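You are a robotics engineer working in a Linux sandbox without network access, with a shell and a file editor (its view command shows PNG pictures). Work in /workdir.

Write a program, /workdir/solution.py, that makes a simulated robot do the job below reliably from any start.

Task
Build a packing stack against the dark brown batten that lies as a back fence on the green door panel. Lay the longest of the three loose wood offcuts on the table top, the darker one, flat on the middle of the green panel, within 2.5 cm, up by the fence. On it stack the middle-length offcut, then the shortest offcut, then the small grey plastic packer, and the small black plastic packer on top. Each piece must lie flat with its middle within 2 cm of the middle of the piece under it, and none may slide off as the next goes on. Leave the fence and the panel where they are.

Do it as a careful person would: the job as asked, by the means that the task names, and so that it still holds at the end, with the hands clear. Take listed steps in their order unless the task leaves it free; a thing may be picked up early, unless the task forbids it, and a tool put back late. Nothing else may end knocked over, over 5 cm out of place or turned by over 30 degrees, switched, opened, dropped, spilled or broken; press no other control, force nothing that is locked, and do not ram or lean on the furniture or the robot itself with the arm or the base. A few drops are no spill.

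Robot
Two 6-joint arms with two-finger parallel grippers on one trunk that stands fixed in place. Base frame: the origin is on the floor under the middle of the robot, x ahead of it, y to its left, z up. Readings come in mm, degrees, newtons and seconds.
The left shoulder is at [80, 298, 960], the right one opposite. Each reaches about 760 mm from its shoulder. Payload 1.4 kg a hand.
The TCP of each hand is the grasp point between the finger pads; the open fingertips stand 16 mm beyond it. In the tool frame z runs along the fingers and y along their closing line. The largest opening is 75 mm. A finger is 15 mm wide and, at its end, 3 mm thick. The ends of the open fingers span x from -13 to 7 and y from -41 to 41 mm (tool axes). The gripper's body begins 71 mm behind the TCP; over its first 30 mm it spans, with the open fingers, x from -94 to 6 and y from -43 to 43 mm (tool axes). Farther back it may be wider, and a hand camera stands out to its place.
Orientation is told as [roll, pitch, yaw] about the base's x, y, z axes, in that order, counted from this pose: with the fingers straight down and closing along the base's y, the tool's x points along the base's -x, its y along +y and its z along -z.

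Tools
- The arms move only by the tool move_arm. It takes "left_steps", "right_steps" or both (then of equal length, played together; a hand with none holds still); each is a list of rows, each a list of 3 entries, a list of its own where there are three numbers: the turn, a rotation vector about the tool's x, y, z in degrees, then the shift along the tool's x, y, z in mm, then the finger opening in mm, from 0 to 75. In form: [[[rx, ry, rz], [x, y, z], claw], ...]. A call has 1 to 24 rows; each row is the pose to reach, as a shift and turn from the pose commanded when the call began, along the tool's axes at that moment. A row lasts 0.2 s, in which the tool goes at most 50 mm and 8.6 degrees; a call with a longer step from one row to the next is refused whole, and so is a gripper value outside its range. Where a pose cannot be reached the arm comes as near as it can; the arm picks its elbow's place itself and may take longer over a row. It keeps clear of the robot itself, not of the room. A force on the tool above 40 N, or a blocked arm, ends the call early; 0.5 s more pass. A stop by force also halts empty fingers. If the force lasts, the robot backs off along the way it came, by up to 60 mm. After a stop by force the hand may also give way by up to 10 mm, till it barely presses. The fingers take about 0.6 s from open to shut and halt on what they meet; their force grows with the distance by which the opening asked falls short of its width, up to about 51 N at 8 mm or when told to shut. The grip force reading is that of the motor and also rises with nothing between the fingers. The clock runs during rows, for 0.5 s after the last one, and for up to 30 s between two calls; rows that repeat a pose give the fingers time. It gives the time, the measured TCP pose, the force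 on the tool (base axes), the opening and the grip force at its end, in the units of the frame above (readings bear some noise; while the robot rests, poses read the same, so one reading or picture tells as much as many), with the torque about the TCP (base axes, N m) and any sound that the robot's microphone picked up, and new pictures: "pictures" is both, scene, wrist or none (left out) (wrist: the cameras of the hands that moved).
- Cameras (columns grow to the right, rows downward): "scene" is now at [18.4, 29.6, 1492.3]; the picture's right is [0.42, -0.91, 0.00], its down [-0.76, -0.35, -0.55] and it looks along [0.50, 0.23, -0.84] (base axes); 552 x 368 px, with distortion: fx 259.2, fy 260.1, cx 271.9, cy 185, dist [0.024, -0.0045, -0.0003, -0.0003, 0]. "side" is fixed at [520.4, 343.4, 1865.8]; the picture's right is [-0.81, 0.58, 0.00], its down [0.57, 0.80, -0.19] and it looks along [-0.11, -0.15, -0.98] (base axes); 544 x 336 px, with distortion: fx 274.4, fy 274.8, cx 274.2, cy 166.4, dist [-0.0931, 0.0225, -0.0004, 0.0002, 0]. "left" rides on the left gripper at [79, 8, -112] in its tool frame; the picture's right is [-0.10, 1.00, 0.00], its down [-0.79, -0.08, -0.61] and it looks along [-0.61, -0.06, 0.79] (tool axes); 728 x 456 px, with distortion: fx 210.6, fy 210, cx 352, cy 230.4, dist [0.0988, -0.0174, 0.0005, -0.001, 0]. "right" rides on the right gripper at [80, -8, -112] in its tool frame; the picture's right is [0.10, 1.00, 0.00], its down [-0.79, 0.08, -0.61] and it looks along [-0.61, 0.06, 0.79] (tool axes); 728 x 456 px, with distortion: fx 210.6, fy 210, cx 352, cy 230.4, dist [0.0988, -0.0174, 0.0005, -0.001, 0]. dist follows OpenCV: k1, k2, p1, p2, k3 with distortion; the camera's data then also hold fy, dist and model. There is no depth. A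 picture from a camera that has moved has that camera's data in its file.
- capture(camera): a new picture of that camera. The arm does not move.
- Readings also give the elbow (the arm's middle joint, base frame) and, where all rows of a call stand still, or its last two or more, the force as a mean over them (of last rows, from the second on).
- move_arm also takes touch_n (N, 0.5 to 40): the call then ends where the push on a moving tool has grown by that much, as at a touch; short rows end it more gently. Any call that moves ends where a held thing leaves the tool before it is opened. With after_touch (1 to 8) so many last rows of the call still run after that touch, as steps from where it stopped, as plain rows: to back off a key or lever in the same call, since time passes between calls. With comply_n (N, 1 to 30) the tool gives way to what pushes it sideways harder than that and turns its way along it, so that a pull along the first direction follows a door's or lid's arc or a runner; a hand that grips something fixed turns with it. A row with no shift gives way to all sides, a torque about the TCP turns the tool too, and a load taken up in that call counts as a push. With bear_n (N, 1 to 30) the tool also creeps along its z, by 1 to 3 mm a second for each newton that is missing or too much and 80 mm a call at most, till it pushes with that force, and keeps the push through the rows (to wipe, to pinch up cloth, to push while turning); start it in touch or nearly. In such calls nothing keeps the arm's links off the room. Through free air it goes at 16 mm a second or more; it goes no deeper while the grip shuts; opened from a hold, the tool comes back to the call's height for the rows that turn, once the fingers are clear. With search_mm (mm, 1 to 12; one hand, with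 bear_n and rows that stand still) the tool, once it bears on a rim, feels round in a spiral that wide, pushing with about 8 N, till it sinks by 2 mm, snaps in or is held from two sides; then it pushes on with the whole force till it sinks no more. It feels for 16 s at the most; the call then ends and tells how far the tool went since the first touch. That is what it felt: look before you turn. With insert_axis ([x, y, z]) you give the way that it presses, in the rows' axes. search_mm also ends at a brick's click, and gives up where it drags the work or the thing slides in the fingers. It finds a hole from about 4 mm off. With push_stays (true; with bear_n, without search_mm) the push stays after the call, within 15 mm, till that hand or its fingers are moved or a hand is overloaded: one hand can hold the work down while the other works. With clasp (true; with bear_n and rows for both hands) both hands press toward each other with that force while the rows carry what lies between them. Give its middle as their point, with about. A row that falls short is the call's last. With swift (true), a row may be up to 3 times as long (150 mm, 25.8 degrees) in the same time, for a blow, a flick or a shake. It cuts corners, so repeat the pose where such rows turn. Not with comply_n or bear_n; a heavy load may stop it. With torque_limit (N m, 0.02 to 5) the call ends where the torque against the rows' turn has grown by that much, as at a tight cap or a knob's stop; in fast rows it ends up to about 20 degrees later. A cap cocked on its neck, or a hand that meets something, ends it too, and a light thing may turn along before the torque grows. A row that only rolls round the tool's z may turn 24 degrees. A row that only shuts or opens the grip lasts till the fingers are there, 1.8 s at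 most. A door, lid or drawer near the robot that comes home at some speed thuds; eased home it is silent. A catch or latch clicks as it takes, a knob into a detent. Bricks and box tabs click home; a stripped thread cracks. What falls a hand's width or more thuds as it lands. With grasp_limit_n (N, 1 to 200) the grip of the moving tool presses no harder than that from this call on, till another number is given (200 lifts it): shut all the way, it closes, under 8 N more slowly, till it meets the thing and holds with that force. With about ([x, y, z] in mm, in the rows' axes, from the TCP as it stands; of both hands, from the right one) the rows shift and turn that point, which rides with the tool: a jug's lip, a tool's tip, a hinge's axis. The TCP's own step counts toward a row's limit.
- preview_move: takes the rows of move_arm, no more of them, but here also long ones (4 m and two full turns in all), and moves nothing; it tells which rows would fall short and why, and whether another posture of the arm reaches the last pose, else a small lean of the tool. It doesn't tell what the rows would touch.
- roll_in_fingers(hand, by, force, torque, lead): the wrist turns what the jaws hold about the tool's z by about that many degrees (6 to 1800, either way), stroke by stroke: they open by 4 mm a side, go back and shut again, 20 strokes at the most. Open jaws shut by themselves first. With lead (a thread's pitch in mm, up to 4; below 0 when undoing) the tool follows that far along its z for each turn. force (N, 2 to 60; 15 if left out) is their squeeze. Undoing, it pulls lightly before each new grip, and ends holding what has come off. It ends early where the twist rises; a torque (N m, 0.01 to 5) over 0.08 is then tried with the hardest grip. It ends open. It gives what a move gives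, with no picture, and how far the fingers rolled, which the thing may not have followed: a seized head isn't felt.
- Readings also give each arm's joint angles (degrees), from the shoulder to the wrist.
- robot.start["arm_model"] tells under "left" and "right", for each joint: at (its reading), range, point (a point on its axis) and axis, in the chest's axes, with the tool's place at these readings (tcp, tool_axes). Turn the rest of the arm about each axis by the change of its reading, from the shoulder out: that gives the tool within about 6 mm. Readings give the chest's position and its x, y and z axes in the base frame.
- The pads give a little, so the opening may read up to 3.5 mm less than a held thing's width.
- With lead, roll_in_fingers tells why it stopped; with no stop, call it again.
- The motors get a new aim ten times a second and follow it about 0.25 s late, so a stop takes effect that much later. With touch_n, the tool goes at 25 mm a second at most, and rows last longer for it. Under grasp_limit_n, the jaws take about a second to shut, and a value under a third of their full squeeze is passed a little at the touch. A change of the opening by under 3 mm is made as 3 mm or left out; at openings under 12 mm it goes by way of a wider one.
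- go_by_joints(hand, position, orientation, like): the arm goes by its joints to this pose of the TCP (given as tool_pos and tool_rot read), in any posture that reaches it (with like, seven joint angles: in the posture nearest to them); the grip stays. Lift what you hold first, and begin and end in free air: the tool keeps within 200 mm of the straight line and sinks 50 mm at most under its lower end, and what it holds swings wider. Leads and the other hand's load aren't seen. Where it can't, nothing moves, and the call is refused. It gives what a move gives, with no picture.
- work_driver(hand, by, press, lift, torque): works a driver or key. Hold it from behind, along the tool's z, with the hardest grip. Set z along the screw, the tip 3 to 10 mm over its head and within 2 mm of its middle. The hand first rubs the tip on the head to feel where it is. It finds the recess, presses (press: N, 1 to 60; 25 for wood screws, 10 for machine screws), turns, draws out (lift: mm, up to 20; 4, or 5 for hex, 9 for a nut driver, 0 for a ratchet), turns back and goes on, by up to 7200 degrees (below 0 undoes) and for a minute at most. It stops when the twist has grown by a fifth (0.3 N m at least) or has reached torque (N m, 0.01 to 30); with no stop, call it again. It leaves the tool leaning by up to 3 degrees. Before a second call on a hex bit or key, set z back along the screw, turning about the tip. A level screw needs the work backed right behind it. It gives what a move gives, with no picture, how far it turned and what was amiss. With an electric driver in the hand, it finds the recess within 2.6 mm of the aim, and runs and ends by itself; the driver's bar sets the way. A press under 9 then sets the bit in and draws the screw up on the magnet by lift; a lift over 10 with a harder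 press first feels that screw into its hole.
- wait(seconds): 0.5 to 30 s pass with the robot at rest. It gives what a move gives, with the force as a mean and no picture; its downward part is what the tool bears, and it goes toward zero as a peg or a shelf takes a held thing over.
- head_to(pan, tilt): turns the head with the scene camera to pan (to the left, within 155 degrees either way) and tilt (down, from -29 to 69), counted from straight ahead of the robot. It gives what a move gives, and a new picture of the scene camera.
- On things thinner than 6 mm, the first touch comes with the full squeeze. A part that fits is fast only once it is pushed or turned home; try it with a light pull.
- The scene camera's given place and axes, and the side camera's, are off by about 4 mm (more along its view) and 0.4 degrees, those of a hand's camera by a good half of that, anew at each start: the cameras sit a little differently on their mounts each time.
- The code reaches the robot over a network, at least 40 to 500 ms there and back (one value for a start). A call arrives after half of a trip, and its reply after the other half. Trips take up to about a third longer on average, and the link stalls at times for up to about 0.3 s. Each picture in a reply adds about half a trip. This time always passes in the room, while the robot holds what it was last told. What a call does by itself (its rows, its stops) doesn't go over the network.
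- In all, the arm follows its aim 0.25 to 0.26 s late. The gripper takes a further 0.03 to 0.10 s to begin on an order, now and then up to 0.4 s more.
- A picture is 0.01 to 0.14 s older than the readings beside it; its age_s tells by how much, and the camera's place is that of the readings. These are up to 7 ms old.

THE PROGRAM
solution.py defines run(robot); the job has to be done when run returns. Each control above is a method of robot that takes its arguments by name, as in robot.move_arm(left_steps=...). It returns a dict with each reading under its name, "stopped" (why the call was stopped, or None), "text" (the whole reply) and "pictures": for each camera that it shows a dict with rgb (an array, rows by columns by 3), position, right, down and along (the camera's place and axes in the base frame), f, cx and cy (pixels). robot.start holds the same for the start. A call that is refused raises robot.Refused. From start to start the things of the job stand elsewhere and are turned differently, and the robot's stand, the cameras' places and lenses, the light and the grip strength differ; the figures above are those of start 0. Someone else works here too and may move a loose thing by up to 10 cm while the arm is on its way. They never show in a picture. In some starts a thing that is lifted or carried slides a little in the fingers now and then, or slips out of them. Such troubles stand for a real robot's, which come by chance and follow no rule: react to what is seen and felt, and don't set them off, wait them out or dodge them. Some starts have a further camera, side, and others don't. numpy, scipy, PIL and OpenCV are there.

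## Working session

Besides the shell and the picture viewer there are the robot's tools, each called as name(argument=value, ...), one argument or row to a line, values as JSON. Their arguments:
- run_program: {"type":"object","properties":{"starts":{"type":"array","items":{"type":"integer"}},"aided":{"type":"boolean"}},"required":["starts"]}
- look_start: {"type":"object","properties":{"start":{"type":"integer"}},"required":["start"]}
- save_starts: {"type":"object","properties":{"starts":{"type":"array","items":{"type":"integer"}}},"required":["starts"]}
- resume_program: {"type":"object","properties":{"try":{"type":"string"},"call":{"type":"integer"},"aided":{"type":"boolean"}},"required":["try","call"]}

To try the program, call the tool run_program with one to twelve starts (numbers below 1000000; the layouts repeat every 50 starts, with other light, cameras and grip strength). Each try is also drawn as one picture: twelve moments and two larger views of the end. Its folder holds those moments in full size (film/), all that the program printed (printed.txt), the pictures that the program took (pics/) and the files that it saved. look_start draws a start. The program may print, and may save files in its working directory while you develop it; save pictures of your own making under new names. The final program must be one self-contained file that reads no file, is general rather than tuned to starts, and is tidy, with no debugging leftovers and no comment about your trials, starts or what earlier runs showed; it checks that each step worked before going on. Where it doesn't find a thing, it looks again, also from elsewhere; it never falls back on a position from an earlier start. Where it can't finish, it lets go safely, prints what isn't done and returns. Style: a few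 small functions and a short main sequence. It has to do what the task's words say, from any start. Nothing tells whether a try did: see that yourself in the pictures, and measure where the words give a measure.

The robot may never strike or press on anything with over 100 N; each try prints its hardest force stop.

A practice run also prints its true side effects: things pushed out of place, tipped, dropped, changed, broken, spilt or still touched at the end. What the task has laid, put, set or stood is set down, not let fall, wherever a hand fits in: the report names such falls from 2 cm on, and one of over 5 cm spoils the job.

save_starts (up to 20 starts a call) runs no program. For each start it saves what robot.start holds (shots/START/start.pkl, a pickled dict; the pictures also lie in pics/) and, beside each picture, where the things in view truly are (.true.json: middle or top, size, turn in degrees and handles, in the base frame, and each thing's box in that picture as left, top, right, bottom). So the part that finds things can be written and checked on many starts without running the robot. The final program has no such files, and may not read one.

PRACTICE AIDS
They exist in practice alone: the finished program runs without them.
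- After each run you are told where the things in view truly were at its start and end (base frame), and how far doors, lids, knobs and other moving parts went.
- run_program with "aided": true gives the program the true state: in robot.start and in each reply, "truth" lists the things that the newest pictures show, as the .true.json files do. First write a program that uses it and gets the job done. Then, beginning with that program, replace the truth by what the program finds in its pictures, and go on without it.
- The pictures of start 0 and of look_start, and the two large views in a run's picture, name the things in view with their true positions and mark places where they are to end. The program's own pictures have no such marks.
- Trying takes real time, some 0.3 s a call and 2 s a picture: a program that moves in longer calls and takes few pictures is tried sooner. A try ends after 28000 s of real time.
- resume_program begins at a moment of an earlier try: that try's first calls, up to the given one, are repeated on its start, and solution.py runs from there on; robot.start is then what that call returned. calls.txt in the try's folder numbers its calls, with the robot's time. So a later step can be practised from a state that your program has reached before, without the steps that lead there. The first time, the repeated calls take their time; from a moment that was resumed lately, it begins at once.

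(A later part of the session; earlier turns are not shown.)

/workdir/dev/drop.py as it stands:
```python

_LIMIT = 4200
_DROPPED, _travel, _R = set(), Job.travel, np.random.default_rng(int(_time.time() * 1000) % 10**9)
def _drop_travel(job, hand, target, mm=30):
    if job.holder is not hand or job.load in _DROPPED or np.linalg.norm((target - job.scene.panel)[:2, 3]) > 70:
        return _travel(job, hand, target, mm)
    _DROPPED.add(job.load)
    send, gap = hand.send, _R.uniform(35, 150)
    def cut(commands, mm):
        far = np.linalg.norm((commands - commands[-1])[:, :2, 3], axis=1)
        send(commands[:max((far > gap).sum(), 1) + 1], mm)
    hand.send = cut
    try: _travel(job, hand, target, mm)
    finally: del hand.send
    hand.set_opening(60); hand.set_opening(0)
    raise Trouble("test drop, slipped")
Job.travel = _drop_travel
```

```bash
cd /workdir/dev; ls; wc -l see.py move.py job.py tail.py drop.py; cat job.py
```

```text
arm.py
calls.py
cam.py
ctx.sh
drop.py
ed.py
exp1.py
exp2.py
exp3.py
exp4.py
exp5.py
exp_base.py
job.py
job_v1.py
job_v2.py
kin.py
landed.py
lay.py
loc.py
margins.py
mk.sh
mont.py
move.py
move_v1.py
offs.py
see.py
see_old.py
see_v1.py
slips.py
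snap.py
sol.py
summ.py
t_col.py
t_crop.py
t_err.py
t_far.py
t_find.py
t_fric.py
t_hook.py
t_laid.py
t_loc.py
t_map.py
t_mount.py
t_plan.py
t_reach.py
t_sc.py
t_see.py
t_under.py
t_under2.py
tail.py
  350 see.py
  168 move.py
  579 job.py
   45 tail.py
   17 drop.py
 1159 total


ORDER = ["long offcut", "middle offcut", "short offcut", "grey packer", "black packer"]
KINDS = dict(zip(ORDER, [OAK, PLY, PINE, PACKER, PACKER]), block=BLOCK)
SURE = dict.fromkeys(ORDER, 0.75) | {"block": 0.55}
PAD = frame([2, 0, -9])
FINGER = [(15, -7, 4), (4, -14, 7), (-8, -22, 9), (-20, -30, 13), (-32, -38, 19), (-56, -48, 29)]
BODY = np.concatenate([(outline(size, count) + middle).reshape(-1, 3) for size, count, middle in [
    ((116, 100, 40), 4, (-44, 0, -86)), ((50, 56, 50), 2, (80, 0, -118)), ((110, 110, 130), 3, (-44, 0, -200))]])
GRID_LO, GRID = np.array([-200.0, -1000]), (800, 1000)
LEANS = frame(turn=[[a, 0, 0] for a in (0, 3, -3, 6, -6, 10, -10, 15, -15)] + [[0, a, 0] for a in (3, -3, 7, -7)])
Move = namedtuple("Move", "cost hand grip end")


def hand_cloud(opening):
    """Points on the outside of the hand, in the tool frame."""
    fingers = [(x, side * (opening / 2 + y), z) for side in (1, -1) for z, back, thick in FINGER for x in (back, 5) for y in (0, thick)]
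    return np.concatenate([fingers, BODY])


def sole(kind):
    return np.array([[x, y, -0.5] for x in np.linspace(-0.5, 0.5, 21) for y in (-0.5, 0, 0.5)]) * kind.size


def height_under(heights, points):
    i, j = np.moveaxis(((points[..., :2] - GRID_LO) / RES + 0.5).astype(int).clip(0, np.array(GRID) - 1), -1, 0)
    return heights[i, j]


def clearance(heights, poses, cloud, sag=0):
    """How far the lowest of the points stays above what lies under it, for each pose."""
    points = apply(poses, cloud)
    return (points[..., 2] - sag - height_under(heights, points)).min(-1)


def grips_for(kind):
    """Tool poses, in a piece's frame, that take it across its width; with the cost of each."""
    length, _, height = kind.size
    along, flip, tilt = (a.ravel() for a in np.meshgrid([0, -0.22, 0.22], [0, 180], [-30, -20, -10, 0, 10, 20, 30, 37, 43]))
    tips = 7 * np.cos(np.radians(tilt)) + 6 * np.sin(np.radians(abs(tilt)))
    place = frame(np.c_[along * length, 0 * along, tips + (2 if kind is PACKER else 4) - height / 2])
    return place @ turn(2, flip) @ turn(1, 180 - tilt) @ PAD, 5 * abs(along) + (tilt / 28) ** 2


def presses_for(kind, toward, ways):
    """Tool poses, in a piece's frame, that point the shut fingers along `toward` and hook its far edge or rest on its middle.

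    With them comes the cost of each for drawing the piece in each of the given directions."""
    hook, flip, tilt = (a.ravel() for a in np.meshgrid([1, 0], [90, -90], [10, 25, 35, 43, 50, 56]))
    side = round(toward / 90)
    tip = np.outer(hook, [kind.size[side % 2] / 2 + 8, 0, 2 - kind.size[2]]) + [0, 0, kind.size[2] / 2]
    pointing = np.where(hook, 90 * side, toward)
    askew = abs((ways[:, None] - pointing) % 360 - 180)
    costs = (tilt / 45) ** 2 + np.where(hook, (askew / 25) ** 4, 3 + (askew / 70) ** 2)
    return turn(2, pointing) @ frame(tip) @ turn(1, 180 - tilt) @ turn(2, flip) @ frame([1, 0, -15]), np.where(hook & (askew > 40), np.inf, costs)


def gripped(T):
    """A piece's pose in the tool frame once the fingers have centred and squared it."""
    T = frame(turn=np.degrees(np.cross(T[:3, 1], [0, np.sign(T[1, 1]), 0]))) @ T
    T[1, 3] = 0
    return T


def strain(hand, tools):
    """A cost that grows as the joints near their stops, and is infinite beyond them."""
    q = joints(hand.side, hand.corrected(tools, -1))
    room = np.minimum(q - LOWER_STOPS, UPPER_STOPS - q) / [10, 10, 26, 10, 10, 14]
    return np.where(room.min(-1) > 0, 6 * ((1 - room).clip(0) ** 2).sum(-1), np.inf)


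def options(hand, heights, kind, spots, grips, slacks, leans=LEANS[:1], give=2.5, sag=0):
    """For a piece at each spot and each grip on it: the cost, and the best tool pose and finger opening.

    The piece may lean, which rocks an edge of it up; `give` is the rock in mm that costs one unit.
    `sag` is the slope by which the hand sinks behind its fingertips when it presses."""
    leaned = spots @ leans[:, None]
    rock = abs(leans[:, None, 2, :2]) @ kind.size[:2] / 2
    tools = raised(leaned, rock)[:, :, None] @ grips
    costs = (rock[..., None] / give) ** 2 + strain(hand, tools)
    openings, todo = np.zeros(costs.shape), np.isfinite(costs)
    for opening, price in slacks:
        free, cloud = todo.copy(), hand_cloud(opening)
        free[todo] = clearance(heights, tools[todo], cloud, sag * (15 - cloud[:, 2])) > -3
        costs[free] += price
        openings[free], todo[free] = opening, False
    costs[todo] = np.inf
    best = (costs.argmin(0), *np.indices(costs.shape[1:]))
    return costs[best], tools[best], openings[best]


class Scene:
    """What lies where, in the frame of the bench's map."""

    def __init__(self, head):
        self.panel = find_panel(head)
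        self.bench = Bench(head, self.panel)
        self.pieces, self.seen_in = {}, {}
        self.learn(head)

    def learn(self, view):
        if view.placed:
            self.bench.learn(view, self.boxes())

    def boxes(self, without=None):
        return [(self.panel @ P, size) for P, size in PANEL_PARTS] + [(T, KINDS[n].size) for n, T in self.pieces.items() if n != without]

    def find_others(self, head):
        """Mark where pots, tins and the like hide the bench."""
        self.bench.grain(head, self.boxes())
        self.others = cv2.morphologyEx(np.uint8(head.other), cv2.MORPH_OPEN, np.ones((20, 20)))

    def find_all(self, views):
        """Check the known pieces against fresh views, and search for the others, the plainest to see first."""
        for name in sorted(self.pieces, key=lambda n: -self.pieces[n][2, 3]):
            if self.topmost(name) == name:
                self.pieces[name], score = fit_piece(views, self.pieces[name], KINDS[name], self.boxes(name))
                note('check', name, self.pieces[name][:3, 3], score)  #dbg
                if score < SURE[name]:
                    del self.pieces[name]
        for name in ["grey packer", "black packer", "short offcut", "block", "long offcut", "middle offcut"]:
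            if name not in self.pieces:
                T, score = max(self.search(views, name), key=lambda found: found[1])
                note('find_all', name, T[:3, 3], heading(T), np.degrees(np.arccos(T[2, 2].clip(0, 1))), score)  #dbg
                if score > SURE[name]:
                    self.pieces[name] = T
        self.seen_in = {name: views for name in self.pieces}
        self.tell_packers(views)
        self.find_others(views[0])

    def search(self, views, name):
        """Likely poses of a piece, with their likeness: on the bench, and once it has been handled, on other things too."""
        kind, others = KINDS[name], self.boxes()
        for T in candidates(views, kind, TABLE, self.bench.lo, self.bench.hi - [110, 0], others):
            yield fit_piece(views, T, kind, others)
        if name in ORDER and name in self.seen_in:
            top = max(T[2, 3] + size[2] / 2 for T, size in others[:1] + others[2:])
            for level in {TABLE + 8, TABLE + PANEL[2], top}:
                higher = [(T, size) for T, size in others if T[2, 3] > level]
                for T in candidates(views, kind, level, self.panel[:2, 3] - 220, self.panel[:2, 3] + 220, higher):
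                    for spread in ((5, 5, 3), (2, 2, 1)):
                        T = self.at_rest(name, fit_piece(views, self.at_rest(name, T), kind, others, spread)[0])
                    yield fit_piece(views, T, kind, others)

    def at_rest(self, name, T):
        """The pose in which a piece at this place and heading rests on what lies under it."""
        kind, flat = KINDS[name], frame([*T[:2, 3], 0], [0, 0, heading(T)])
        points = 0.97 * sole(kind)
        ground = height_under(self.heights(name, 0), apply(flat, points))
        z, dx, dy = linprog([1, 0, 0], -np.c_[np.ones(len(points)), points[:, :2]], -ground, bounds=[(0, None), (-1, 1), (-1, 1)]).x
        return flat @ frame([0, 0, z], np.degrees(np.arctan([dy, -dx, 0]))) @ frame([0, 0, kind.size[2] / 2])

    def tell_packers(self, views):
        """The grey packer shows lighter and a little greener than the black one."""
        grey, black = ORDER[3:]
        if grey not in self.pieces or black not in self.pieces or self.lies_right(grey):
            return
        legs = np.array([apply(self.pieces[n], [[x, y, 5] for x in range(-28, 29, 4) for y in (-12, 12)]) for n in (grey, black)])
        shades = [np.median(view.at(view.log, view.project(legs)), axis=1) @ [-4.67, 10.33, -4.67]
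                  for view in views if view.shows(legs, self.boxes()).mean(1).min() > 0.8]
        note('shades', [round(float(a - b), 2) for a, b in shades])  #dbg
        if sum(a - b for a, b in shades) < 0:
            self.pieces[grey], self.pieces[black] = self.pieces[black], self.pieces[grey]

    def spot(self, view, name, least, limit=np.inf, reach=120):
        """Bring a piece's pose up to date from a view. It has to show with the least likeness, within the limit of where it was."""
        kind, old, others = KINDS[name], self.pieces[name], self.boxes(name)
        views = self.seen_in[name][-5:] + [view]
        T = fit_piece(views, old, kind, others, (3, 2, 1.5) if len(views) > 1 else (5, 3, 2))[0]
        found = [(T, fit_piece([view], T, kind, others, (1, 1, 0.5))[1], views)]
        if self.on_bench(name):
            for T in candidates([view], kind, TABLE, old[:2, 3] - reach, old[:2, 3] + reach, others):
                T, score = fit_piece([view], T, kind, others)
                if np.linalg.norm((T - found[0][0])[:2, 3]) > 15 or abs(T[:3, 0] @ old[:3, 1]) > 0.15:
                    score *= 1 - self.bench.shows_bare(view, (T, kind.size), self.boxes() if len(views) > 1 else others)
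                    found.append((T, score - 0.2, [view]))
        T, score, self.seen_in[name] = max(found, key=lambda f: f[1])
        note('spot', name, (T - old)[:3, 3], heading(T), [round(float(f[1]), 2) for f in found])  #dbg
        if score < least or np.linalg.norm((T - old)[:3, 3]) > limit:
            raise Trouble(f"the {name} is not where it should be")
        self.pieces[name] = T @ turn(2, 180 * (T[:3, 0] @ old[:3, 0] < 0))
        self.learn(view)

    def on_bench(self, name):
        return self.pieces[name][2, 3] < TABLE + KINDS[name].size[2] / 2 + 2

    def heights(self, without, margin, walls=True):
        """A map of how high things stand, each grown by a margin in mm."""
        heights = np.full(GRID, TABLE, np.float32)
        i, j = np.rint((self.bench.lo - GRID_LO) / RES).astype(int)
        k, m = np.add(self.others.shape, [i, j])
        heights[i:k, j:m] = TABLE + 70.0 * self.others
        heights[k - 65:] = TABLE + 135
        if walls:
            heights[:, m:] = TABLE + 900
        for top, corners in sorted(((c[:, 2].max(), c) for c in (apply(T, outline(size, 2, 0)).reshape(-1, 3) for T, size in self.boxes(without))),
                                   key=lambda box: box[0]):
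            cv2.fillConvexPoly(heights, cv2.convexHull(np.rint((corners[:, 1::-1] - GRID_LO[::-1]) / RES).astype(np.int32)), float(top))
        return cv2.dilate(heights, cv2.getStructuringElement(cv2.MORPH_ELLIPSE, (int(margin / RES) * 2 + 1,) * 2))

    def bare(self, name, spots, margin):
        """Which of the spots are free bench top for a piece."""
        inside = apply(spots, sole(KINDS[name]))[..., :2].min(-2) > self.bench.lo - 10
        return (clearance(self.heights(name, margin), spots, sole(KINDS[name])) > -1) & inside.all(-1)

    def goals(self, name):
        """Poses in which a piece lies right on the stack, with the cost of each."""
        place = ORDER.index(name)
        under = self.pieces[ORDER[place - 1]] if place else self.panel @ frame([0, 4, 0])
        level = TABLE + PANEL[2] + sum(KINDS[n].size[2] for n in ORDER[:place])
        shift, flip = (a.ravel() for a in np.meshgrid([0, -6, 6], [0, 180]))
        middle = frame([*under[:2, 3], level + KINDS[name].size[2] / 2], [0, 0, heading(under)])
        return middle @ frame(np.outer(shift, [1, 0, 0])) @ turn(2, flip), abs(shift) / 1.5

    def lies_right(self, name):
        """Whether a piece and all before it lie flat and square on the middle of what is under them."""
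        place = ORDER.index(name)
        if name not in self.pieces or place and not self.lies_right(ORDER[place - 1]):
            return False
        off = inv(self.goals(name)[0][0]) @ self.pieces[name]
        return np.hypot(off[0, 3], 1.5 * off[1, 3]) < 13 and abs(off[2, 3]) < 3 and abs(off[0, 0]) > 0.98 and off[2, 2] > 0.998

    def missing(self):
        return [name for name in ORDER if name not in self.pieces]

    def topmost(self, name):
        """The highest of the pieces that are piled on this one, or else this one."""
        for other in set(ORDER) & set(self.pieces) - {name}:
            points = apply(inv(self.pieces[name]) @ self.pieces[other], sole(KINDS[other]))
            if self.pieces[other][2, 3] > self.pieces[name][2, 3] + 5 and (abs(points[:, :2]) < np.divide(KINDS[name].size[:2], 2)).all(1).any():
                return self.topmost(other)
        return name


class Plan:
    """The cheapest way to get a piece onto the stack: at once, by way of a free spot, or after sliding it nearer."""

    def __init__(self, scene, hands, name, due, doubt):
        self.scene, self.hands, self.name, self.kind, self.due, self.doubt = scene, hands, name, KINDS[name], due, doubt
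        self.heights, self.roomy = scene.heights(name, 2), scene.heights(name, 8)
        width = self.kind.size[1]
        self.wide, self.narrow = [(width + 28, 0), (width + 17, 0.8), (width + 9, 3)], [(width + 16, 0), (width + 9, 0.2), (width + 4, 1)]
        self.grips, self.prices = grips_for(self.kind)

    def taking(self, hand, spots, grips, leans=LEANS[:1]):
        return options(hand, self.heights, self.kind, spots, grips, self.wide, leans, self.kind.size[2] / 10)

    def putting(self, hand, spots, grips, leans=LEANS[:1]):
        return options(hand, self.heights, self.kind, spots, grips, self.narrow, leans)

    def pressing(self, hand, spots, grips, leans=None):
        return options(hand, self.roomy, self.kind, spots, grips, [(0, 0)], sag=0.1)

    def stacking(self, hand, grips):
        """For each grip, the cost of laying the piece on the stack, and the pose to lay it in."""
        if not self.due:
            return np.full(len(grips), np.inf), [None]
        goals, prices = self.scene.goals(self.name)
< truncated lines 316-345 >
...e * length], -1)) @ now
        ends, free = ends.reshape(-1, 4, 4), np.ones(ends.shape[:2], bool)
        free[:, 1:] = self.scene.bare(self.name, ends, 6).reshape(free.shape)[:, 1:]
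        rest = np.min([(self.taking(hand, ends, self.grips, LEANS[:3])[0] + self.onward[hand]).min(1) for hand in self.hands], axis=0)
        for hand in self.hands:
            out = apply(inv(now), SHOULDER[hand.side])
            presses, prices = presses_for(self.kind, np.degrees(np.arctan2(-out[1], -out[0])), np.degrees(angle[:, 0]) - heading(now))
            costs = self.pressing(hand, ends, presses)[0].reshape(free.shape + (-1,)) + prices[:, None] + RNG.uniform(0, self.doubt, len(presses))
            costs = np.maximum.accumulate(np.where(free[..., None], costs, np.inf), axis=1) + 4 + length[:, None] / 100
            nearer = 40 + np.linalg.norm(ends[:, :2, 3] - SHOULDER[hand.side][:2], axis=1) / 10
            costs[:, 0] = np.inf
            costs = costs.reshape(len(ends), -1) + (np.minimum(rest, nearer) + ~self.scene.bare(self.name, ends, 16))[:, None]
            end, press = np.unravel_index(costs.argmin(), costs.shape)
            yield Move(costs.min(), hand, presses[press], ends[end])

    def destination(self, hand, grip):
        """Where a piece held in this grip goes next: onto the stack, or to a free spot."""
        cost, goal = self.stacking(hand, grip[None])
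        if cost[0] > 7:
            self.prepare()
            costs = self.putting(hand, self.spots, grip[None], LEANS[:5])[0][:, 0] + np.minimum(self.rest, 60)
            if costs.min() <= cost[0]:
                return self.spots[costs.argmin()]
        return goal[0]


class Job:
    def __init__(self, robot):
        self.robot = robot
        self.hands = [Hand(robot, side) for side in SHOULDER]
        self.scene = self.holder = self.load = self.grip = self.handled = None
        self.surveys, self.setbacks, self.close_views, self.surveyed = 0, 0, [], False

    def attempt(self, action, tries=1):
        """Run an action till it goes through; gives whether it did."""
        for _ in range(tries):
            try:
                action()
                return True
            except (Trouble, self.robot.Refused) as trouble:
                print(trouble)
                note('TROUBLE', trouble)  #dbg
        return False

    def look(self, hand):
        return self.place(hand, hand.picture())

    def place(self, hand, view):
        """Place a hand's picture by the bench's grain, which tells where the hand truly is."""
        boxes = self.scene.boxes()
        for reach, spread in ((24, [6, 6, 5, 2.5, 2.5, 2.5]), (6, [2, 2, 2, .8, .8, .8]), (3, [1, 1, 1, .4, .4, .4])):
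            match = self.scene.bench.register(view, boxes, hand.pose[:3, 3], reach, spread)
        note('look', hand.side, match, hand.pose[:3, 3], (view.T @ inv(hand.eye) - hand.pose)[:3, 3], (view.T @ inv(hand.eye) - hand.reading)[:3, 3], apart(view.T @ inv(hand.eye), hand.reading)[1])  #dbg
        if match > 0.15:
            hand.pose = view.T @ inv(hand.eye)
        view.T, view.placed = hand.pose @ hand.eye, match > 0.25
        return view

    def travel(self, hand, target, mm=30):
        """Go to a pose by the joints, just high enough over what lies on the way and clear of the wall."""
        cloud = hand_cloud(max(hand.opening, hand.width))
        if self.holder is hand:
            cloud = np.concatenate([cloud, apply(inv(self.grip), sole(KINDS[self.load]))])
        start, target = hand.pose, within_reach(hand.side, target)
        ends = joints(hand.side, np.array([start, target]))
        path = tool_at(hand.side, np.linspace(*ends, int(abs(ends[1] - ends[0]).max() / 2) + 3))
        path[:, 2, 3] = np.linspace(start[2, 3], target[2, 3], len(path))
        path = within_reach(hand.side, path)
        if self.scene:
            def smooth(need):
                return uniform_filter1d(maximum_filter1d(need.clip(0), 7), 5)
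            path[:, 1, 3] -= smooth(apply(path, cloud)[..., 1].max(1) + 20 - self.scene.bench.hi[1])
            path[:, 2, 3] += smooth(34 - clearance(self.scene.heights(self.load, 24, walls=False), path, cloud))
        hand.send(within_reach(hand.side, hand.corrected(np.array([*path[::2], path[-1], target]), -1)), mm)

    def park(self, hand):
        """Lift a hand clear and fold its arm out of the head's view."""
        if joints(hand.side, hand.reading)[1] > -25:
            hand.rise(50)
            self.travel(hand, tool_at(hand.side, [5 * np.sign(SHOULDER[hand.side][1]), -35, 82, 45, 0, 0]), 40)

    def survey(self):
        """Look over the whole bench with the head and both hands, each time from other places, and find everything on it."""
        inward = (0, 110, -50)[self.surveys % 3]
        self.surveys += 1
        for hand in self.hands:
            self.park(hand)
        head = View(self.robot.head_to(pan=inward / 10, tilt=58)["pictures"]["scene"])
        first = not (self.scene and self.scene.pieces)
        scene = self.scene = Scene(head) if first else self.scene
        scene.find_others(head)
        views = [head if first else self.place_head(head)]
        for hand in self.hands:
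            hand.opening, shots = 75, []
            for x, z in ((300, 1070), (470, 1050)):
                self.travel(hand, frame([x, np.sign(SHOULDER[hand.side][1]) * (264 - inward), z], [0, 160, 0]), 40)
                shots.append((hand.picture(), hand.reading))
            if hand.eye is hand.given_eye:
                hand.calibrate([view for view, _ in shots])
            for view, hand.reading in shots:
                view.T = hand.pose @ hand.eye
                views.append(self.place(hand, view))
                if first:
                    scene.learn(view)
            self.park(hand)
        views += self.close_views
        scene.panel = fit(views, scene.panel, PANEL_PARTS, [3, 3, 1], scene.boxes()[2:])
        scene.find_all(views)
        if first:
            scene.bench.total = scene.bench.weight = 0
            for view in views:
                scene.learn(view)
        self.surveyed = True
        note('panel', scene.panel[:3, 3], heading(scene.panel), 'bench', scene.bench.lo, scene.bench.hi)  #dbg

    def place_head(self, view):
        for reach in (8, 3):
            self.scene.bench.register(view, self.scene.boxes(), view.T[:3, 3], reach, [2, 2, 2, .3, .3, .3])
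        return view

    def approach(self, name, move, aim):
        """Bring the hand just over a piece, looking on the way that the piece stays put. Gives the pose to go down to."""
        hand, (_, width, thickness) = move.hand, KINDS[name].size

        def aimed():
            cost, tool, opening = (a[0, 0] for a in aim(hand, self.scene.pieces[name][None], move.grip[None], LEANS[:7]))
            note('aim', cost, tool[:3, 3], opening)  #dbg
            if not np.isfinite(cost):
                raise Trouble(f"no room to reach the {name}")
            hand.opening = opening
            return tool

        self.travel(hand, raised(aimed(), thickness + 50))
        for height in (22, 7):
            self.scene.spot(self.look(hand), name, 0.45, 14)
            tool = aimed()
            hand.settle(raised(tool, thickness + height), 2.5 if hand.opening > width + 12 else 1.5)
        return tool

    def take(self, name, move, plan):
        """Grip a piece, with the fingertips just off what it lies on, and lift it."""
        hand, kind, tool = move.hand, KINDS[name], self.approach(name, move, plan.taking)
        hand.settle(raised(tool, 3), 3, 2, 8)
        T, view = self.scene.pieces[name], self.look(hand)
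        if view.placed:
            self.scene.spot(view, name, 0.25, 10)
        hand.settle(tool, 1.5, 4, 8)
        note('grasp at', (hand.pose - tool)[:3, 3], apart(hand.pose, tool)[1])  #dbg
        if (hand.pose - tool)[2, 3] > kind.size[2] / 2:
            raise Trouble(f"the fingers do not get down beside the {name}")
        hand.relax()
        hand.set_opening(0)
        note('width', hand.width)  #dbg
        if not -5 < hand.width - kind.size[1] < 6:
            raise Trouble(f"the fingers missed the {name}")
        self.holder, self.load, self.grip, self.setbacks = hand, name, inv(gripped(inv(hand.pose) @ T)), 0
        hand.rise(30)

    def look_at_load(self):
        """Look with the hand that holds a piece, and note whether the piece has sunk or tipped in the fingers."""
        hand, name, kind = self.holder, self.load, KINDS[self.load]
        if hand.width < kind.size[1] - 8:
            raise Trouble(f"the {name} slipped out")
        self.scene.pieces[name] = hand.pose @ inv(self.grip)
        view = self.look(hand)
        T = hand.pose @ inv(self.grip)
        (_, stayed), (F, slid) = (fit_piece([view], T, kind, (), spread, (2, 4)) for spread in ((0.4, 0.3), (3, 3)))
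        note('load', (inv(T) @ F)[2, 3], Rot.from_matrix((inv(T) @ F)[:3, :3]).as_rotvec(degrees=True)[1], stayed, slid)  #dbg
        self.scene.pieces[name] = F if slid > max(stayed + 0.25, 0.7) else T
        self.grip = inv(self.scene.pieces[name]) @ hand.pose
        self.scene.learn(view)

    def put(self, plan):
        """Carry the held piece to the stack, or to a spot where it can be taken anew, and set it down."""
        hand, name = self.holder, self.load
        self.look_at_load()
        end = plan.destination(hand, self.grip)
        note('destination', end[:3, 3], heading(end))  #dbg

        def aimed():
            cost, tool, opening = (a[0, 0] for a in plan.putting(hand, end[None], self.grip[None], LEANS))
            note('aim', cost, tool[:3, 3], opening)  #dbg
            if not np.isfinite(cost):
                raise Trouble(f"no room to lay the {name} down")
            return tool, opening

        def off():
            return np.linalg.norm((hand.pose - tool)[:2, 3])

        above = max(30 - clearance(self.scene.heights(name, 24), end, sole(KINDS[name])), 38)
        self.travel(hand, raised(aimed()[0], min(above, 65)), 22)
        for heights in ((min(above, 65) - 12, 18), (6,)):
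            self.look_at_load()
            tool, opening = aimed()
            for height in heights:
                hand.settle(raised(tool, height), 1.8 if height < 20 else 4)
                if off() > 7:
                    raise Trouble(f"the {name} does not get over its place")
        hand.settle(tool, 1.5, 3, 6)
        note('release at', (hand.pose - tool)[:3, 3], apart(hand.pose, tool)[1], hand.bears)  #dbg
        if (hand.pose - tool)[2, 3] > 15:
            raise Trouble(f"the {name} does not get down to its place")
        self.scene.pieces[name] = frame([*(hand.pose @ inv(self.grip))[:2, 3], end[2, 3]], [0, 0, heading(end)])
        self.scene.seen_in[name] = []
        self.release(opening)
        self.scene.spot(self.look(hand), name, 0.55, 30)
        note('LAID', name, self.scene.pieces[name][:3, 3], self.scene.lies_right(name))  #dbg

    def release(self, opening):
        hand, self.holder, self.load = self.holder, None, None
        hand.relax()
        hand.set_opening(opening)
        hand.rise(65)

    def slide(self, name, move, plan):
        """Press the shut fingertips on a piece and draw it along the bench."""
        hand, tool = move.hand, self.approach(name, move, plan.pressing)
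        start = self.scene.pieces[name]
        way = (move.end - start)[:3, 3]
        hand.send([raised(hand.command, start[2, 3] - hand.pose[2, 3] + 14 - hand.reach ** 2 / 12000)], 8)
        note('pressed', (hand.pose - tool)[:3, 3], 'way', way, 'lead', (hand.command - hand.reading)[:3, 3])  #dbg
        for _ in range(2):
            hand.send([frame((way - (hand.pose - tool)[:3, 3]) * [1, 1, 0]) @ hand.command], 10)
        note('pulled', (hand.pose - tool)[:3, 3], apart(hand.pose, tool)[1])  #dbg
        self.scene.pieces[name], self.scene.seen_in[name] = frame([*(hand.pose - tool)[:2, 3], 0]) @ start, []
        hand.relax()
        hand.rise(80)
        self.scene.spot(self.look(hand), name, 0.8, reach=max(120, np.linalg.norm(way) + 20))

    def step(self, due, doubt):
        """Do the next thing toward getting the piece that is due onto the stack. With none due, look the stack over."""
        if self.holder:
            return self.put(Plan(self.scene, self.hands, self.load, self.load == due and self.setbacks < 2, doubt))
        self.handled = None
        if not (due and self.scene) or self.scene.missing():
            self.survey()
            if self.scene.missing():
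                raise Trouble(f"the {self.scene.missing()[0]} is nowhere in sight")
            return None
        name = self.scene.topmost(due)
        plan = Plan(self.scene, self.hands, name, name == due, doubt)
        move = plan.first_move()
        if not np.isfinite(move.cost):
            raise Trouble(f"no way to reach the {name}")
        self.handled, self.close_views, self.surveyed = name, [], False
        for hand in self.hands:
            if hand is not move.hand:
                self.park(hand)
        return (self.take if move.end is None else self.slide)(name, move, plan)

    def recover(self):
        """After trouble: keep hold of what is still held, or else forget where the piece was; back away and look at the place."""
        self.setbacks += 1
        if self.holder and self.holder.width < KINDS[self.load].size[1] - 8:
            self.holder = self.load = None
        if self.handled and not self.holder:
            self.scene.pieces.pop(self.handled, None)
        for hand in self.hands:
            if hand.pose[2, 3] < TABLE + 170:
                hand.relax()
                if hand is not self.holder and hand.width > hand.opening + 5:
                    hand.set_opening(min(hand.width + 8, 75))
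                hand.rise(np.clip(TABLE + 120 - hand.pose[2, 3], 30, 90))
                if self.scene and not self.holder:
                    self.close_views = [self.look(hand)]

    def leave(self):
        """Set down what is still held, and take the hands away."""
        if self.holder:
            hand, kind = self.holder, KINDS[self.load]
            hand.settle(raised(hand.pose, -clearance(self.scene.heights(self.load, 0), hand.pose @ inv(self.grip), sole(kind))))
            self.release(kind.size[1] + 12)
        for hand in self.hands:
            self.park(hand)

    @property
    def due(self):
        """The first piece that does not yet lie right."""
        return next((name for name in ORDER if not (self.scene and self.scene.lies_right(name))), None)


def run(robot):
    job, troubles = Job(robot), Counter()
    for _ in range(70):
        due = job.due
        if due is None and job.surveyed or troubles[due] > 8:
            break
        if not job.attempt(lambda: job.step(due, troubles[due])):
            troubles[due] += 1
            job.attempt(job.recover, 3)
    job.attempt(job.leave, 3)
    print(f"Not done: the {job.due} and what goes on it." if job.due else "The stack is built.")
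```

```bash
cd /workdir/dev; cat see.py
```

```text
import copy
from collections import Counter, namedtuple

import cv2
import numpy as np
from scipy.ndimage import map_coordinates, maximum_filter1d, uniform_filter1d
from scipy.optimize import linprog
from scipy.spatial.transform import Rotation as Rot

TABLE = 800.0
PANEL, FENCE, FENCE_Y = (296, 176, 16), (300, 42, 35), 61
Kind = namedtuple("Kind", "size tint")
OAK, PLY, PINE = Kind((200, 42, 19), (-.35, .14, .11)), Kind((170, 42, 19), (-.06, .04, .05)), Kind((140, 42, 19), (.34, .01, -.02))
PACKER, BLOCK = Kind((74, 36, 10), (-.35, -.14, -.21)), Kind((102, 68, 30), (.22, .05, .11))
TINT = np.float32([[1 / 3, 1, 0], [1 / 3, -1, 1], [1 / 3, 0, -1]])
RES, RIM = 2.0, 30
BENCH = (650, 1250)
FINGER_EDGES = [((-6.5, 37.5, 11.5), (-25.5, 37.5, -10.5)), ((3.5, 43.3, 11.5), (3.5, 45.7, -4.5)), ((3.5, 46.5, -7.5), (3.5, 56, -31.5))]
RNG = np.random.default_rng(0)


class Trouble(Exception):
    """A step did not go as meant; the job goes on from a fresh look."""


def frame(shift=(0, 0, 0), turn=(0, 0, 0)):
    """A rigid transform from a shift (mm) and a rotation vector (degrees); both may be arrays of them."""
    shift, turn = np.broadcast_arrays(np.asarray(shift, float), np.asarray(turn, float))
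    T = np.zeros(shift.shape[:-1] + (4, 4))
    T[..., :3, :3] = Rot.from_rotvec(turn.reshape(-1, 3), degrees=True).as_matrix().reshape(shift.shape + (3,))
    T[..., :3, 3], T[..., 3, 3] = shift, 1
    return T


def apply(T, points):
    return np.asarray(points, float) @ np.swapaxes(T[..., :3, :3], -1, -2) + (T[..., None, :3, 3] if T.ndim > 2 else T[:3, 3])


def heading(T):
    return np.degrees(np.arctan2(T[1, 0], T[0, 0]))


inv = np.linalg.inv


def climb(score, spread, n=240, rounds=10):
    """Maximise a vectorised score around zero by the cross-entropy method."""
    mean, cov = np.zeros(len(spread)), np.diag(np.square(spread, dtype=float))
    best = mean
    for _ in range(rounds):
        x = RNG.multivariate_normal(mean, cov, n)
        x[0] = best
        s = score(x)
        elite = x[np.argsort(-s)[:n // 12]]
        best, step, mean = elite[0], elite - mean, elite.mean(0)
        cov = 0.25 * cov + 0.52 * np.cov(elite.T) + 0.23 * step.T @ step / len(elite)
    return best, s.max()


class View:
    def __init__(self, picture):
        self.T = frame(picture["position"])
        self.T[:3, :3] = Rot.from_matrix(np.transpose([picture[k] for k in ("right", "down", "along")])).as_matrix()
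        self.f = np.array([picture["f"], picture.get("fy", picture["f"])])
        self.c = np.array([picture["cx"], picture["cy"]])
        self.dist = np.array(picture.get("dist", np.zeros(5)), float)
        self.rgb = np.ascontiguousarray(picture["rgb"])
        self.log = np.log(cv2.GaussianBlur(self.rgb.astype(np.float32), (0, 0), 0.7) + 12)
        self.clear, self.placed = np.pad(np.ones(np.subtract(self.rgb.shape[:2], 4), np.float32), 2), True

    def project(self, points):
        q = (points - self.T[:3, 3]) @ self.T[:3, :3]
        x, y = (q[..., k] / np.maximum(q[..., 2], 1e-3) for k in (0, 1))
        r = np.minimum(x * x + y * y, 3.5)
        k1, k2, p1, p2, k3 = self.dist
        g = 1 + r * (k1 + r * (k2 + r * k3))
        uv = np.stack([x * g + 2 * p1 * x * y + p2 * (r + 2 * x * x), y * g + p1 * (r + 2 * y * y) + 2 * p2 * x * y], -1)
        return np.where(r[..., None] < 3.5, uv * self.f + self.c, -99).astype(np.float32)

    def at(self, image, uv):
        """The image's values at an array of pixel places."""
        flat = uv.reshape(-1, uv.shape[-2], 2)
        return cv2.remap(image, flat, None, cv2.INTER_LINEAR, borderMode=cv2.BORDER_REPLICATE).reshape(uv.shape[:-1] + image.shape[2:])

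    def shows(self, points, boxes):
        """Which points are in the picture with neither the hand nor one of the boxes before them."""
        return (self.at(self.clear, self.project(points)) > 0.99) & ~hidden(points, self.T[:3, 3], boxes)

    def top_down(self, lo, hi, z=TABLE):
        """The plane at height z seen from above (rows along x), and where the view shows it."""
        x, y = np.meshgrid(np.arange(lo[0], hi[0], RES), np.arange(lo[1], hi[1], RES), indexing="ij")
        points = np.stack([x, y, np.full_like(x, z)], -1)
        uv = self.project(points)
        steep = np.linalg.norm(points - self.T[:3, 3], axis=-1) < 3 * (self.T[2, 3] - z)
        return self.at(self.log, uv), (self.at(self.clear, uv) > 0.99) & steep


def hull_mask(view, points, image, grow=3):
    uv = view.project(points).reshape(-1, 2)
    uv = uv[uv[:, 0] != -99]
    if len(uv) > 2:
        hull = cv2.convexHull(np.rint(uv).astype(np.int32))
        cv2.fillConvexPoly(image, hull, 0)
        cv2.polylines(image, [hull], True, 0, 2 * grow)


def outline(size, count=24, inset=0.04):
    """Points along the twelve edges of a box: (edge, point, xyz)."""
    corners = np.array([[a, b, c] for a in (-.5, .5) for b in (-.5, .5) for c in (-.5, .5)]) * size
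    pairs = [(i, j) for i in range(8) for j in range(i) if i ^ j in (1, 2, 4)]
    t = np.linspace(inset, 1 - inset, count)[:, None]
    return np.array([corners[i] + t * (corners[j] - corners[i]) for i, j in pairs])


def hidden(points, eye, boxes):
    """Which points have one of the boxes, given as (pose, size), between them and the eye."""
    out = np.zeros(points.shape[:-1], bool)
    for T, size in boxes:
        a, e, half = apply(inv(T), points), apply(inv(T), eye), np.array(size) / 2 - 0.3
        near, far = np.sort([(half - a) / (e - a + 1e-9), (-half - a) / (e - a + 1e-9)], axis=0)
        out |= np.maximum(near.max(-1), 0) < np.minimum(far.min(-1), 1)
    return out


def edge_score(view, edges, weight):
    """Strength of the picture's steps across projected edges (candidate, edge, point, xyz), edge by edge."""
    uv = view.project(edges)
    along = np.gradient(uv, axis=-2)
    normal = along[..., ::-1] * np.float32([1, -1]) / (np.linalg.norm(along, axis=-1, keepdims=True) + 1e-6)
    step = (view.at(view.log, uv + normal) - view.at(view.log, uv - normal)) * weight[..., None]
    parts = step.reshape(step.shape[:-2] + (2, -1, 3)).sum(-2)
    count = weight.reshape(len(weight), 2, -1).sum(-1)
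    size = np.linalg.norm(parts, axis=-1) / (count + 1)
    return (np.log1p(size / 0.06) * count).sum(-1) / (weight.sum(-1) + 1e-6)


def align(views, T, model, spread, solids=(), axes=(0, 1, 5)):
    """Move a set of edges along the given axes of its frame till they lie on the pictures' edges."""
    terms = []
    for view in views:
        points = apply(T, model)
        uv = view.project(points)
        seen = view.shows(points, solids)
        length = (np.linalg.norm(np.diff(uv, axis=1), axis=-1) * (seen[:, 1:] & seen[:, :-1])).sum(1)
        keep = (seen.sum(1) > 5) & (length > 4)
        if keep.any():
            terms.append((view, model[keep], np.float32(seen[keep]), np.sqrt(length[keep])))
    if not terms:
        return T

    def poses(x):
        step = np.zeros((len(x), 6))
        step[:, axes] = x
        return T @ frame(step[:, :3], step[:, 3:])

    def score(x):
        P = poses(x)
        total = sum(edge_score(view, apply(P, edges.reshape(-1, 3)).reshape((len(x),) + edges.shape), seen) @ weight
                    for view, edges, seen, weight in terms)
        return total / sum(term[3].sum() for term in terms) - 0.002 * ((x / spread) ** 2).sum(1)

    return poses(climb(score, spread)[0][None])[0]


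def fit(views, T, parts, spread, others=(), axes=(0, 1, 5)):
    """Fit a thing made of boxes to the pictures, first roughly, then finely."""
    model = np.concatenate([apply(P, outline(size)) for P, size in parts])
    for scale in (1.0, 0.3):
        T = align(views, T, model, scale * np.array(spread), [(T @ P, s) for P, s in parts] + list(others), axes)
    return T


PANEL_PARTS = [(frame(), PANEL), (frame([0, FENCE_Y, (PANEL[2] + FENCE[2]) / 2]), FENCE)]


def find_panel(view):
    lo, hi = np.array([130.0, -700]), np.array([1000.0, 700])
    image, _ = view.top_down(lo, hi, TABLE + PANEL[2])
    green = cv2.blur(image[..., 1] - image[..., 0], (3, 3))
    green = cv2.morphologyEx(np.uint8(green > max(np.sort(green.ravel())[-3000] - 0.12, -0.08)), cv2.MORPH_OPEN, np.ones((9, 9)))
    _, labels, stats, _ = cv2.connectedComponentsWithStats(green)
    if len(stats) < 2:
        raise Trouble("the green panel is not in sight")
    middle, sides, angle = cv2.minAreaRect(np.float32(np.argwhere(labels == 1 + stats[1:, 4].argmax()) * RES + lo))
    angle += 90 * (sides[0] < sides[1])
    guesses = [frame([*middle, TABLE + PANEL[2] / 2], [0, 0, angle + turn]) @ frame([0, (PANEL[1] - min(sides)) / 2, 0]) for turn in (0, 180)]
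    top = np.array([[x, FENCE_Y, PANEL[2] / 2 + FENCE[2]] for x in range(-130, 131, 10)])
    T = min(guesses, key=lambda G: np.median(view.at(view.log, view.project(apply(G, top)[None])).mean(-1)))
    return fit([view], T, PANEL_PARTS, [5, 5, 2])


def mask_boxes(view, boxes):
    """A copy of the view in which the boxes' silhouettes are marked as not clear."""
    view = copy.copy(view)
    view.clear = view.clear.copy()
    for T, size in boxes:
        hull_mask(view, apply(T, outline(size)), view.clear)
    return view


def mask_hand(view, tool, opening):
    """Mark the gripper's own fingers and body in a hand camera's view."""
    for side in (1, -1):
        tip = outline((14, 6, 1)) + [-1, side * (opening / 2 + 3), 15]
        root = outline((55, 26, 1)) + [-17, side * (opening / 2 + 12), -62]
        hull_mask(view, apply(tool, [tip, root]), view.clear)
    hull_mask(view, apply(tool, outline((104, 100, 45)) + [-42, 0, -82]), view.clear)
    hull_mask(view, apply(tool, outline((70, 70, 90)) + [-40, 0, -135]), view.clear)


def find_bench(view, panel):
    """The bench top's far left corner, where the wood gives way to the two walls."""
    def drop(profile, first):
        return first + np.argmax(np.convolve(profile, np.repeat([-1, 1], 15), "same")[first:-30])

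    lo = panel[:2, 3] - [60, 500]
    image = view.top_down(lo, lo + [800, 1400])[0]
    warm = image[..., 0] - image[..., 2]
    left = drop(np.median(warm[:120], axis=0), 350)
    return lo + RES * np.array([drop(np.percentile(warm[:, max(left - 380, 0):left - 220], 70, axis=1), 140), left])


class Bench:
    """The bench top: its bounds, and a map of its grain by which the hands' pictures are placed."""

    def __init__(self, head, panel):
        self.hi = find_bench(head, panel)
        self.lo = self.hi - BENCH
        self.total = self.weight = 0

    def grain(self, view, boxes):
        """The fine pattern of the bare wood in a view, from above, and where there is such wood."""
        image, shown = mask_boxes(view, boxes).top_down(self.lo, self.hi)
        warm = cv2.blur(image[..., 0] - image[..., 2], (3, 3))
        if shown.sum() > 1000:
            self.warmth, self.lightness, self.colour = np.percentile(warm[shown], 75), np.median(image[shown]), np.median(image[shown], axis=0)
        wood, view.wood = np.uint8((warm > 0.6 * self.warmth) & (image.mean(-1) > self.lightness - 0.8)), self.colour
        wood = np.float32(cv2.erode(cv2.morphologyEx(wood, cv2.MORPH_CLOSE, np.ones((17, 17))), np.ones((3, 3))) * shown)
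        view.other = shown & (wood == 0)
        pattern = np.dstack([image.mean(-1), 1.5 * (image[..., 0] - image[..., 2])]) * wood[..., None]
        fine, broad = (cv2.GaussianBlur(pattern, (0, 0), s) / (cv2.GaussianBlur(wood, (0, 0), s)[..., None] + 1e-3) for s in (0.9, 4))
        return (cv2.copyMakeBorder(a, *[RIM] * 4, cv2.BORDER_CONSTANT) for a in (np.tanh((fine - broad) * wood[..., None] / 0.04), wood))

    def learn(self, view, boxes):
        """Blend a placed view into the map; the nearer a spot was seen, the more it counts."""
        grain, wood = self.grain(view, boxes)
        x, y = np.indices(wood.shape) * RES + (self.lo - RIM * RES - view.T[:2, 3])[:, None, None]
        weight = np.float32(wood * 500 ** 2 / (x * x + y * y + (view.T[2, 3] - TABLE) ** 2))
        self.total, self.weight = self.total + grain * weight[..., None], self.weight + weight
        self.map, self.mapped = self.total / (self.weight[..., None] + 1e-3), self.weight > 0

    def shows_bare(self, view, box, boxes):
        """How well the map matches the view where a box would hide the bench: 0 if a thing is really there."""
        grain, wood = self.grain(view, boxes)
        where = (wood > 0) & self.mapped & ~np.pad(mask_boxes(view, [box]).top_down(self.lo, self.hi)[1], RIM)
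        a, b = grain[where], self.map[where]
        return max((a * b).sum() / (np.sqrt((a * a).sum() * (b * b).sum()) + 3), 0)

    def register(self, view, boxes, pivot, reach, spread, h=14):
        """Correct a view's pose so that patches of its grain match the map. Gives the mean match."""
        grain, wood = self.grain(view, boxes)
        both, g = cv2.blur(wood * self.mapped, (2 * h, 2 * h)), h + reach
        cells = g + h * np.argwhere(both[g:-g:h, g:-g:h] > 0.45)
        if len(cells) < 12:
            return 0.0
        match = [cv2.matchTemplate(self.map[i - g:i + g, j - g:j + g], grain[i - h:i + h, j - h:j + h], cv2.TM_CCOEFF_NORMED) for i, j in cells]
        match = np.array([cv2.resize(m, (49, 49), interpolation=cv2.INTER_CUBIC) for m in match]).clip(0) ** 2
        points = np.c_[self.lo + RES * (cells - RIM - 0.5), np.full(len(cells), TABLE)]

        def change(x):
            return frame(pivot) @ frame(x[:3], x[3:]) @ frame(-pivot)

        def drift(x):
            eye, ends = apply(change(x), view.T[:3, 3]), apply(change(x), points)
            return (eye + (ends - eye) * (TABLE - eye[2]) / (ends - eye)[:, 2:] - points)[:, :2] / RES

        slope = np.array([drift(0.1 * e) * 10 for e in np.eye(6)])

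        def score(x):
            rows, cols = np.einsum("ck,kpa->acp", x, slope) * 49 / (2 * reach + 1) + 24
            index = np.broadcast_to(np.arange(len(cells)), rows.shape)
            return map_coordinates(match, [index, rows, cols], order=1).sum(1) - 0.05 * ((x / spread) ** 2).sum(1)

        x, top = climb(score, spread, 60 * reach + 120, 12)
        view.T = change(x) @ view.T
        return top / len(cells)


def tint_match(view, colours, kind):
    """How well colours from a view, taken against the bench's own, suit a kind of thing: 0 to 1."""
    off = ((colours - view.wood) @ TINT - np.float32(kind.tint)) / np.float32([0.6 if kind is PACKER else 0.3, 0.09, 0.1])
    return np.exp(-0.5 * (off * off).sum(-1))


def scan(views, kind, level, lo, hi, yaws=np.arange(0, 180, 5)):
    """Score every place and yaw of a thing's top face by its edges and colour; gives the best yaw and score per place."""
    maps = [view.top_down(lo, hi, level + kind.size[2]) for view in views]
    shape = maps[0][1].shape
    side = int(np.hypot(*shape))
    length, width = (2 * int(round(s / RES / 2)) for s in kind.size[:2])
    tint = sum(tint_match(view, image, kind) * shown for view, (image, shown) in zip(views, maps)) / (sum(m[1] for m in maps) + 1e-3)
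    scores = []
    for yaw in yaws:
        M = cv2.getRotationMatrix2D((shape[1] / 2, shape[0] / 2), 90 - yaw, 1) + [[0, 0, (side - shape[1]) / 2], [0, 0, (side - shape[0]) / 2]]
        sums, counts = np.zeros((2, 2, side, side), np.float32)
        for image, shown in maps:
            image, shown = cv2.warpAffine(image, M, (side, side)), cv2.erode(cv2.warpAffine(np.float32(shown), M, (side, side)), np.ones((3, 3)))
            for k, (dx, dy, window) in enumerate([(0, 1, (length // 3 | 1, 1)), (1, 0, (1, width - 3))]):
                step = cv2.blur(cv2.Sobel(image, -1, dx, dy, ksize=1) * shown[..., None], window)
                sums[k] += np.log1p(np.sqrt((step * step) @ np.ones(3, np.float32)) / 0.06)
                counts[k] += cv2.blur(shown, window)
        along, across = (sums + 0.1) / (counts + 0.3)
        along = cv2.dilate(along, np.ones((2, 1)))
        along = (along + np.roll(along, length // 3, 1) + np.roll(along, -(length // 3), 1)) / 3
        score = (np.roll(along, width // 2, 0) * np.roll(along, -width // 2, 0) * np.roll(across, length // 2, 1) * np.roll(across, -length // 2, 1)) ** 0.25
        score *= cv2.blur(cv2.warpAffine(np.float32(tint), M, (side, side)), (length - 3, width - 3))
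        scores.append(cv2.warpAffine(score, M, shape[::-1], flags=cv2.WARP_INVERSE_MAP | cv2.INTER_LINEAR))
    return yaws[np.argmax(scores, 0)], np.max(scores, 0)


def likeness(views, T, kind, others=()):
    """How surely a thing lies at a pose: all four edges of its top have to show, round a face of its colour."""
    edges = outline(kind.size)
    edges = apply(T, edges[edges[:, :, 2].min(1) > 0])
    face = apply(T, [[[x, y, 0.5] for x in np.linspace(-0.44, 0.44, 16) for y in (-0.33, 0.33)]] * np.array(kind.size))
    sums, counts = np.zeros((2, 5))
    for view in views:
        near = (200 / np.linalg.norm(T[:3, 3] - view.T[:3, 3])) ** 0.5
        edge_seen, face_seen = (np.float32(view.shows(points, others)) for points in (edges, face))
        values = np.r_[edge_score(view, edges[None], edge_seen)[0],
                       (tint_match(view, view.at(view.log, view.project(face)), kind) * face_seen).sum() / (face_seen.sum() + 1e-6)]
        weights = near * np.r_[edge_seen.mean(1), face_seen.mean()]
        sums, counts = sums + values * weights, counts + weights
    values = (sums + [0.05, 0.05, 0.05, 0.05, 0]) / (counts + 0.05)
    return values[:4].prod() ** 0.25 * values[4] ** 0.5


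def fit_piece(views, T, kind, others, spread=(3, 2, 2), axes=(0, 1, 5)):
    T = fit(views, T, [(frame(), kind.size)], spread, others, axes)
    return T, likeness(views, T, kind, others)


def candidates(views, kind, level, lo, hi, others, count=3):
    """The likeliest rough poses of a thing lying on the given level between lo and hi."""
    pad = int(kind.size[0] / 2 / RES) + 5
    yaw, score = (a[pad:-pad, pad:-pad].copy() for a in scan([mask_boxes(v, others) for v in views], kind, level, lo - RES * pad, hi + RES * pad))
    for _ in range(count):
        i, j = np.unravel_index(score.argmax(), score.shape)
        yield frame([*(lo + RES * np.array([i, j])), level + kind.size[2] / 2], [0, 0, yaw[i, j]])
        cv2.circle(score, (int(j), int(i)), 9, 0, -1)
```

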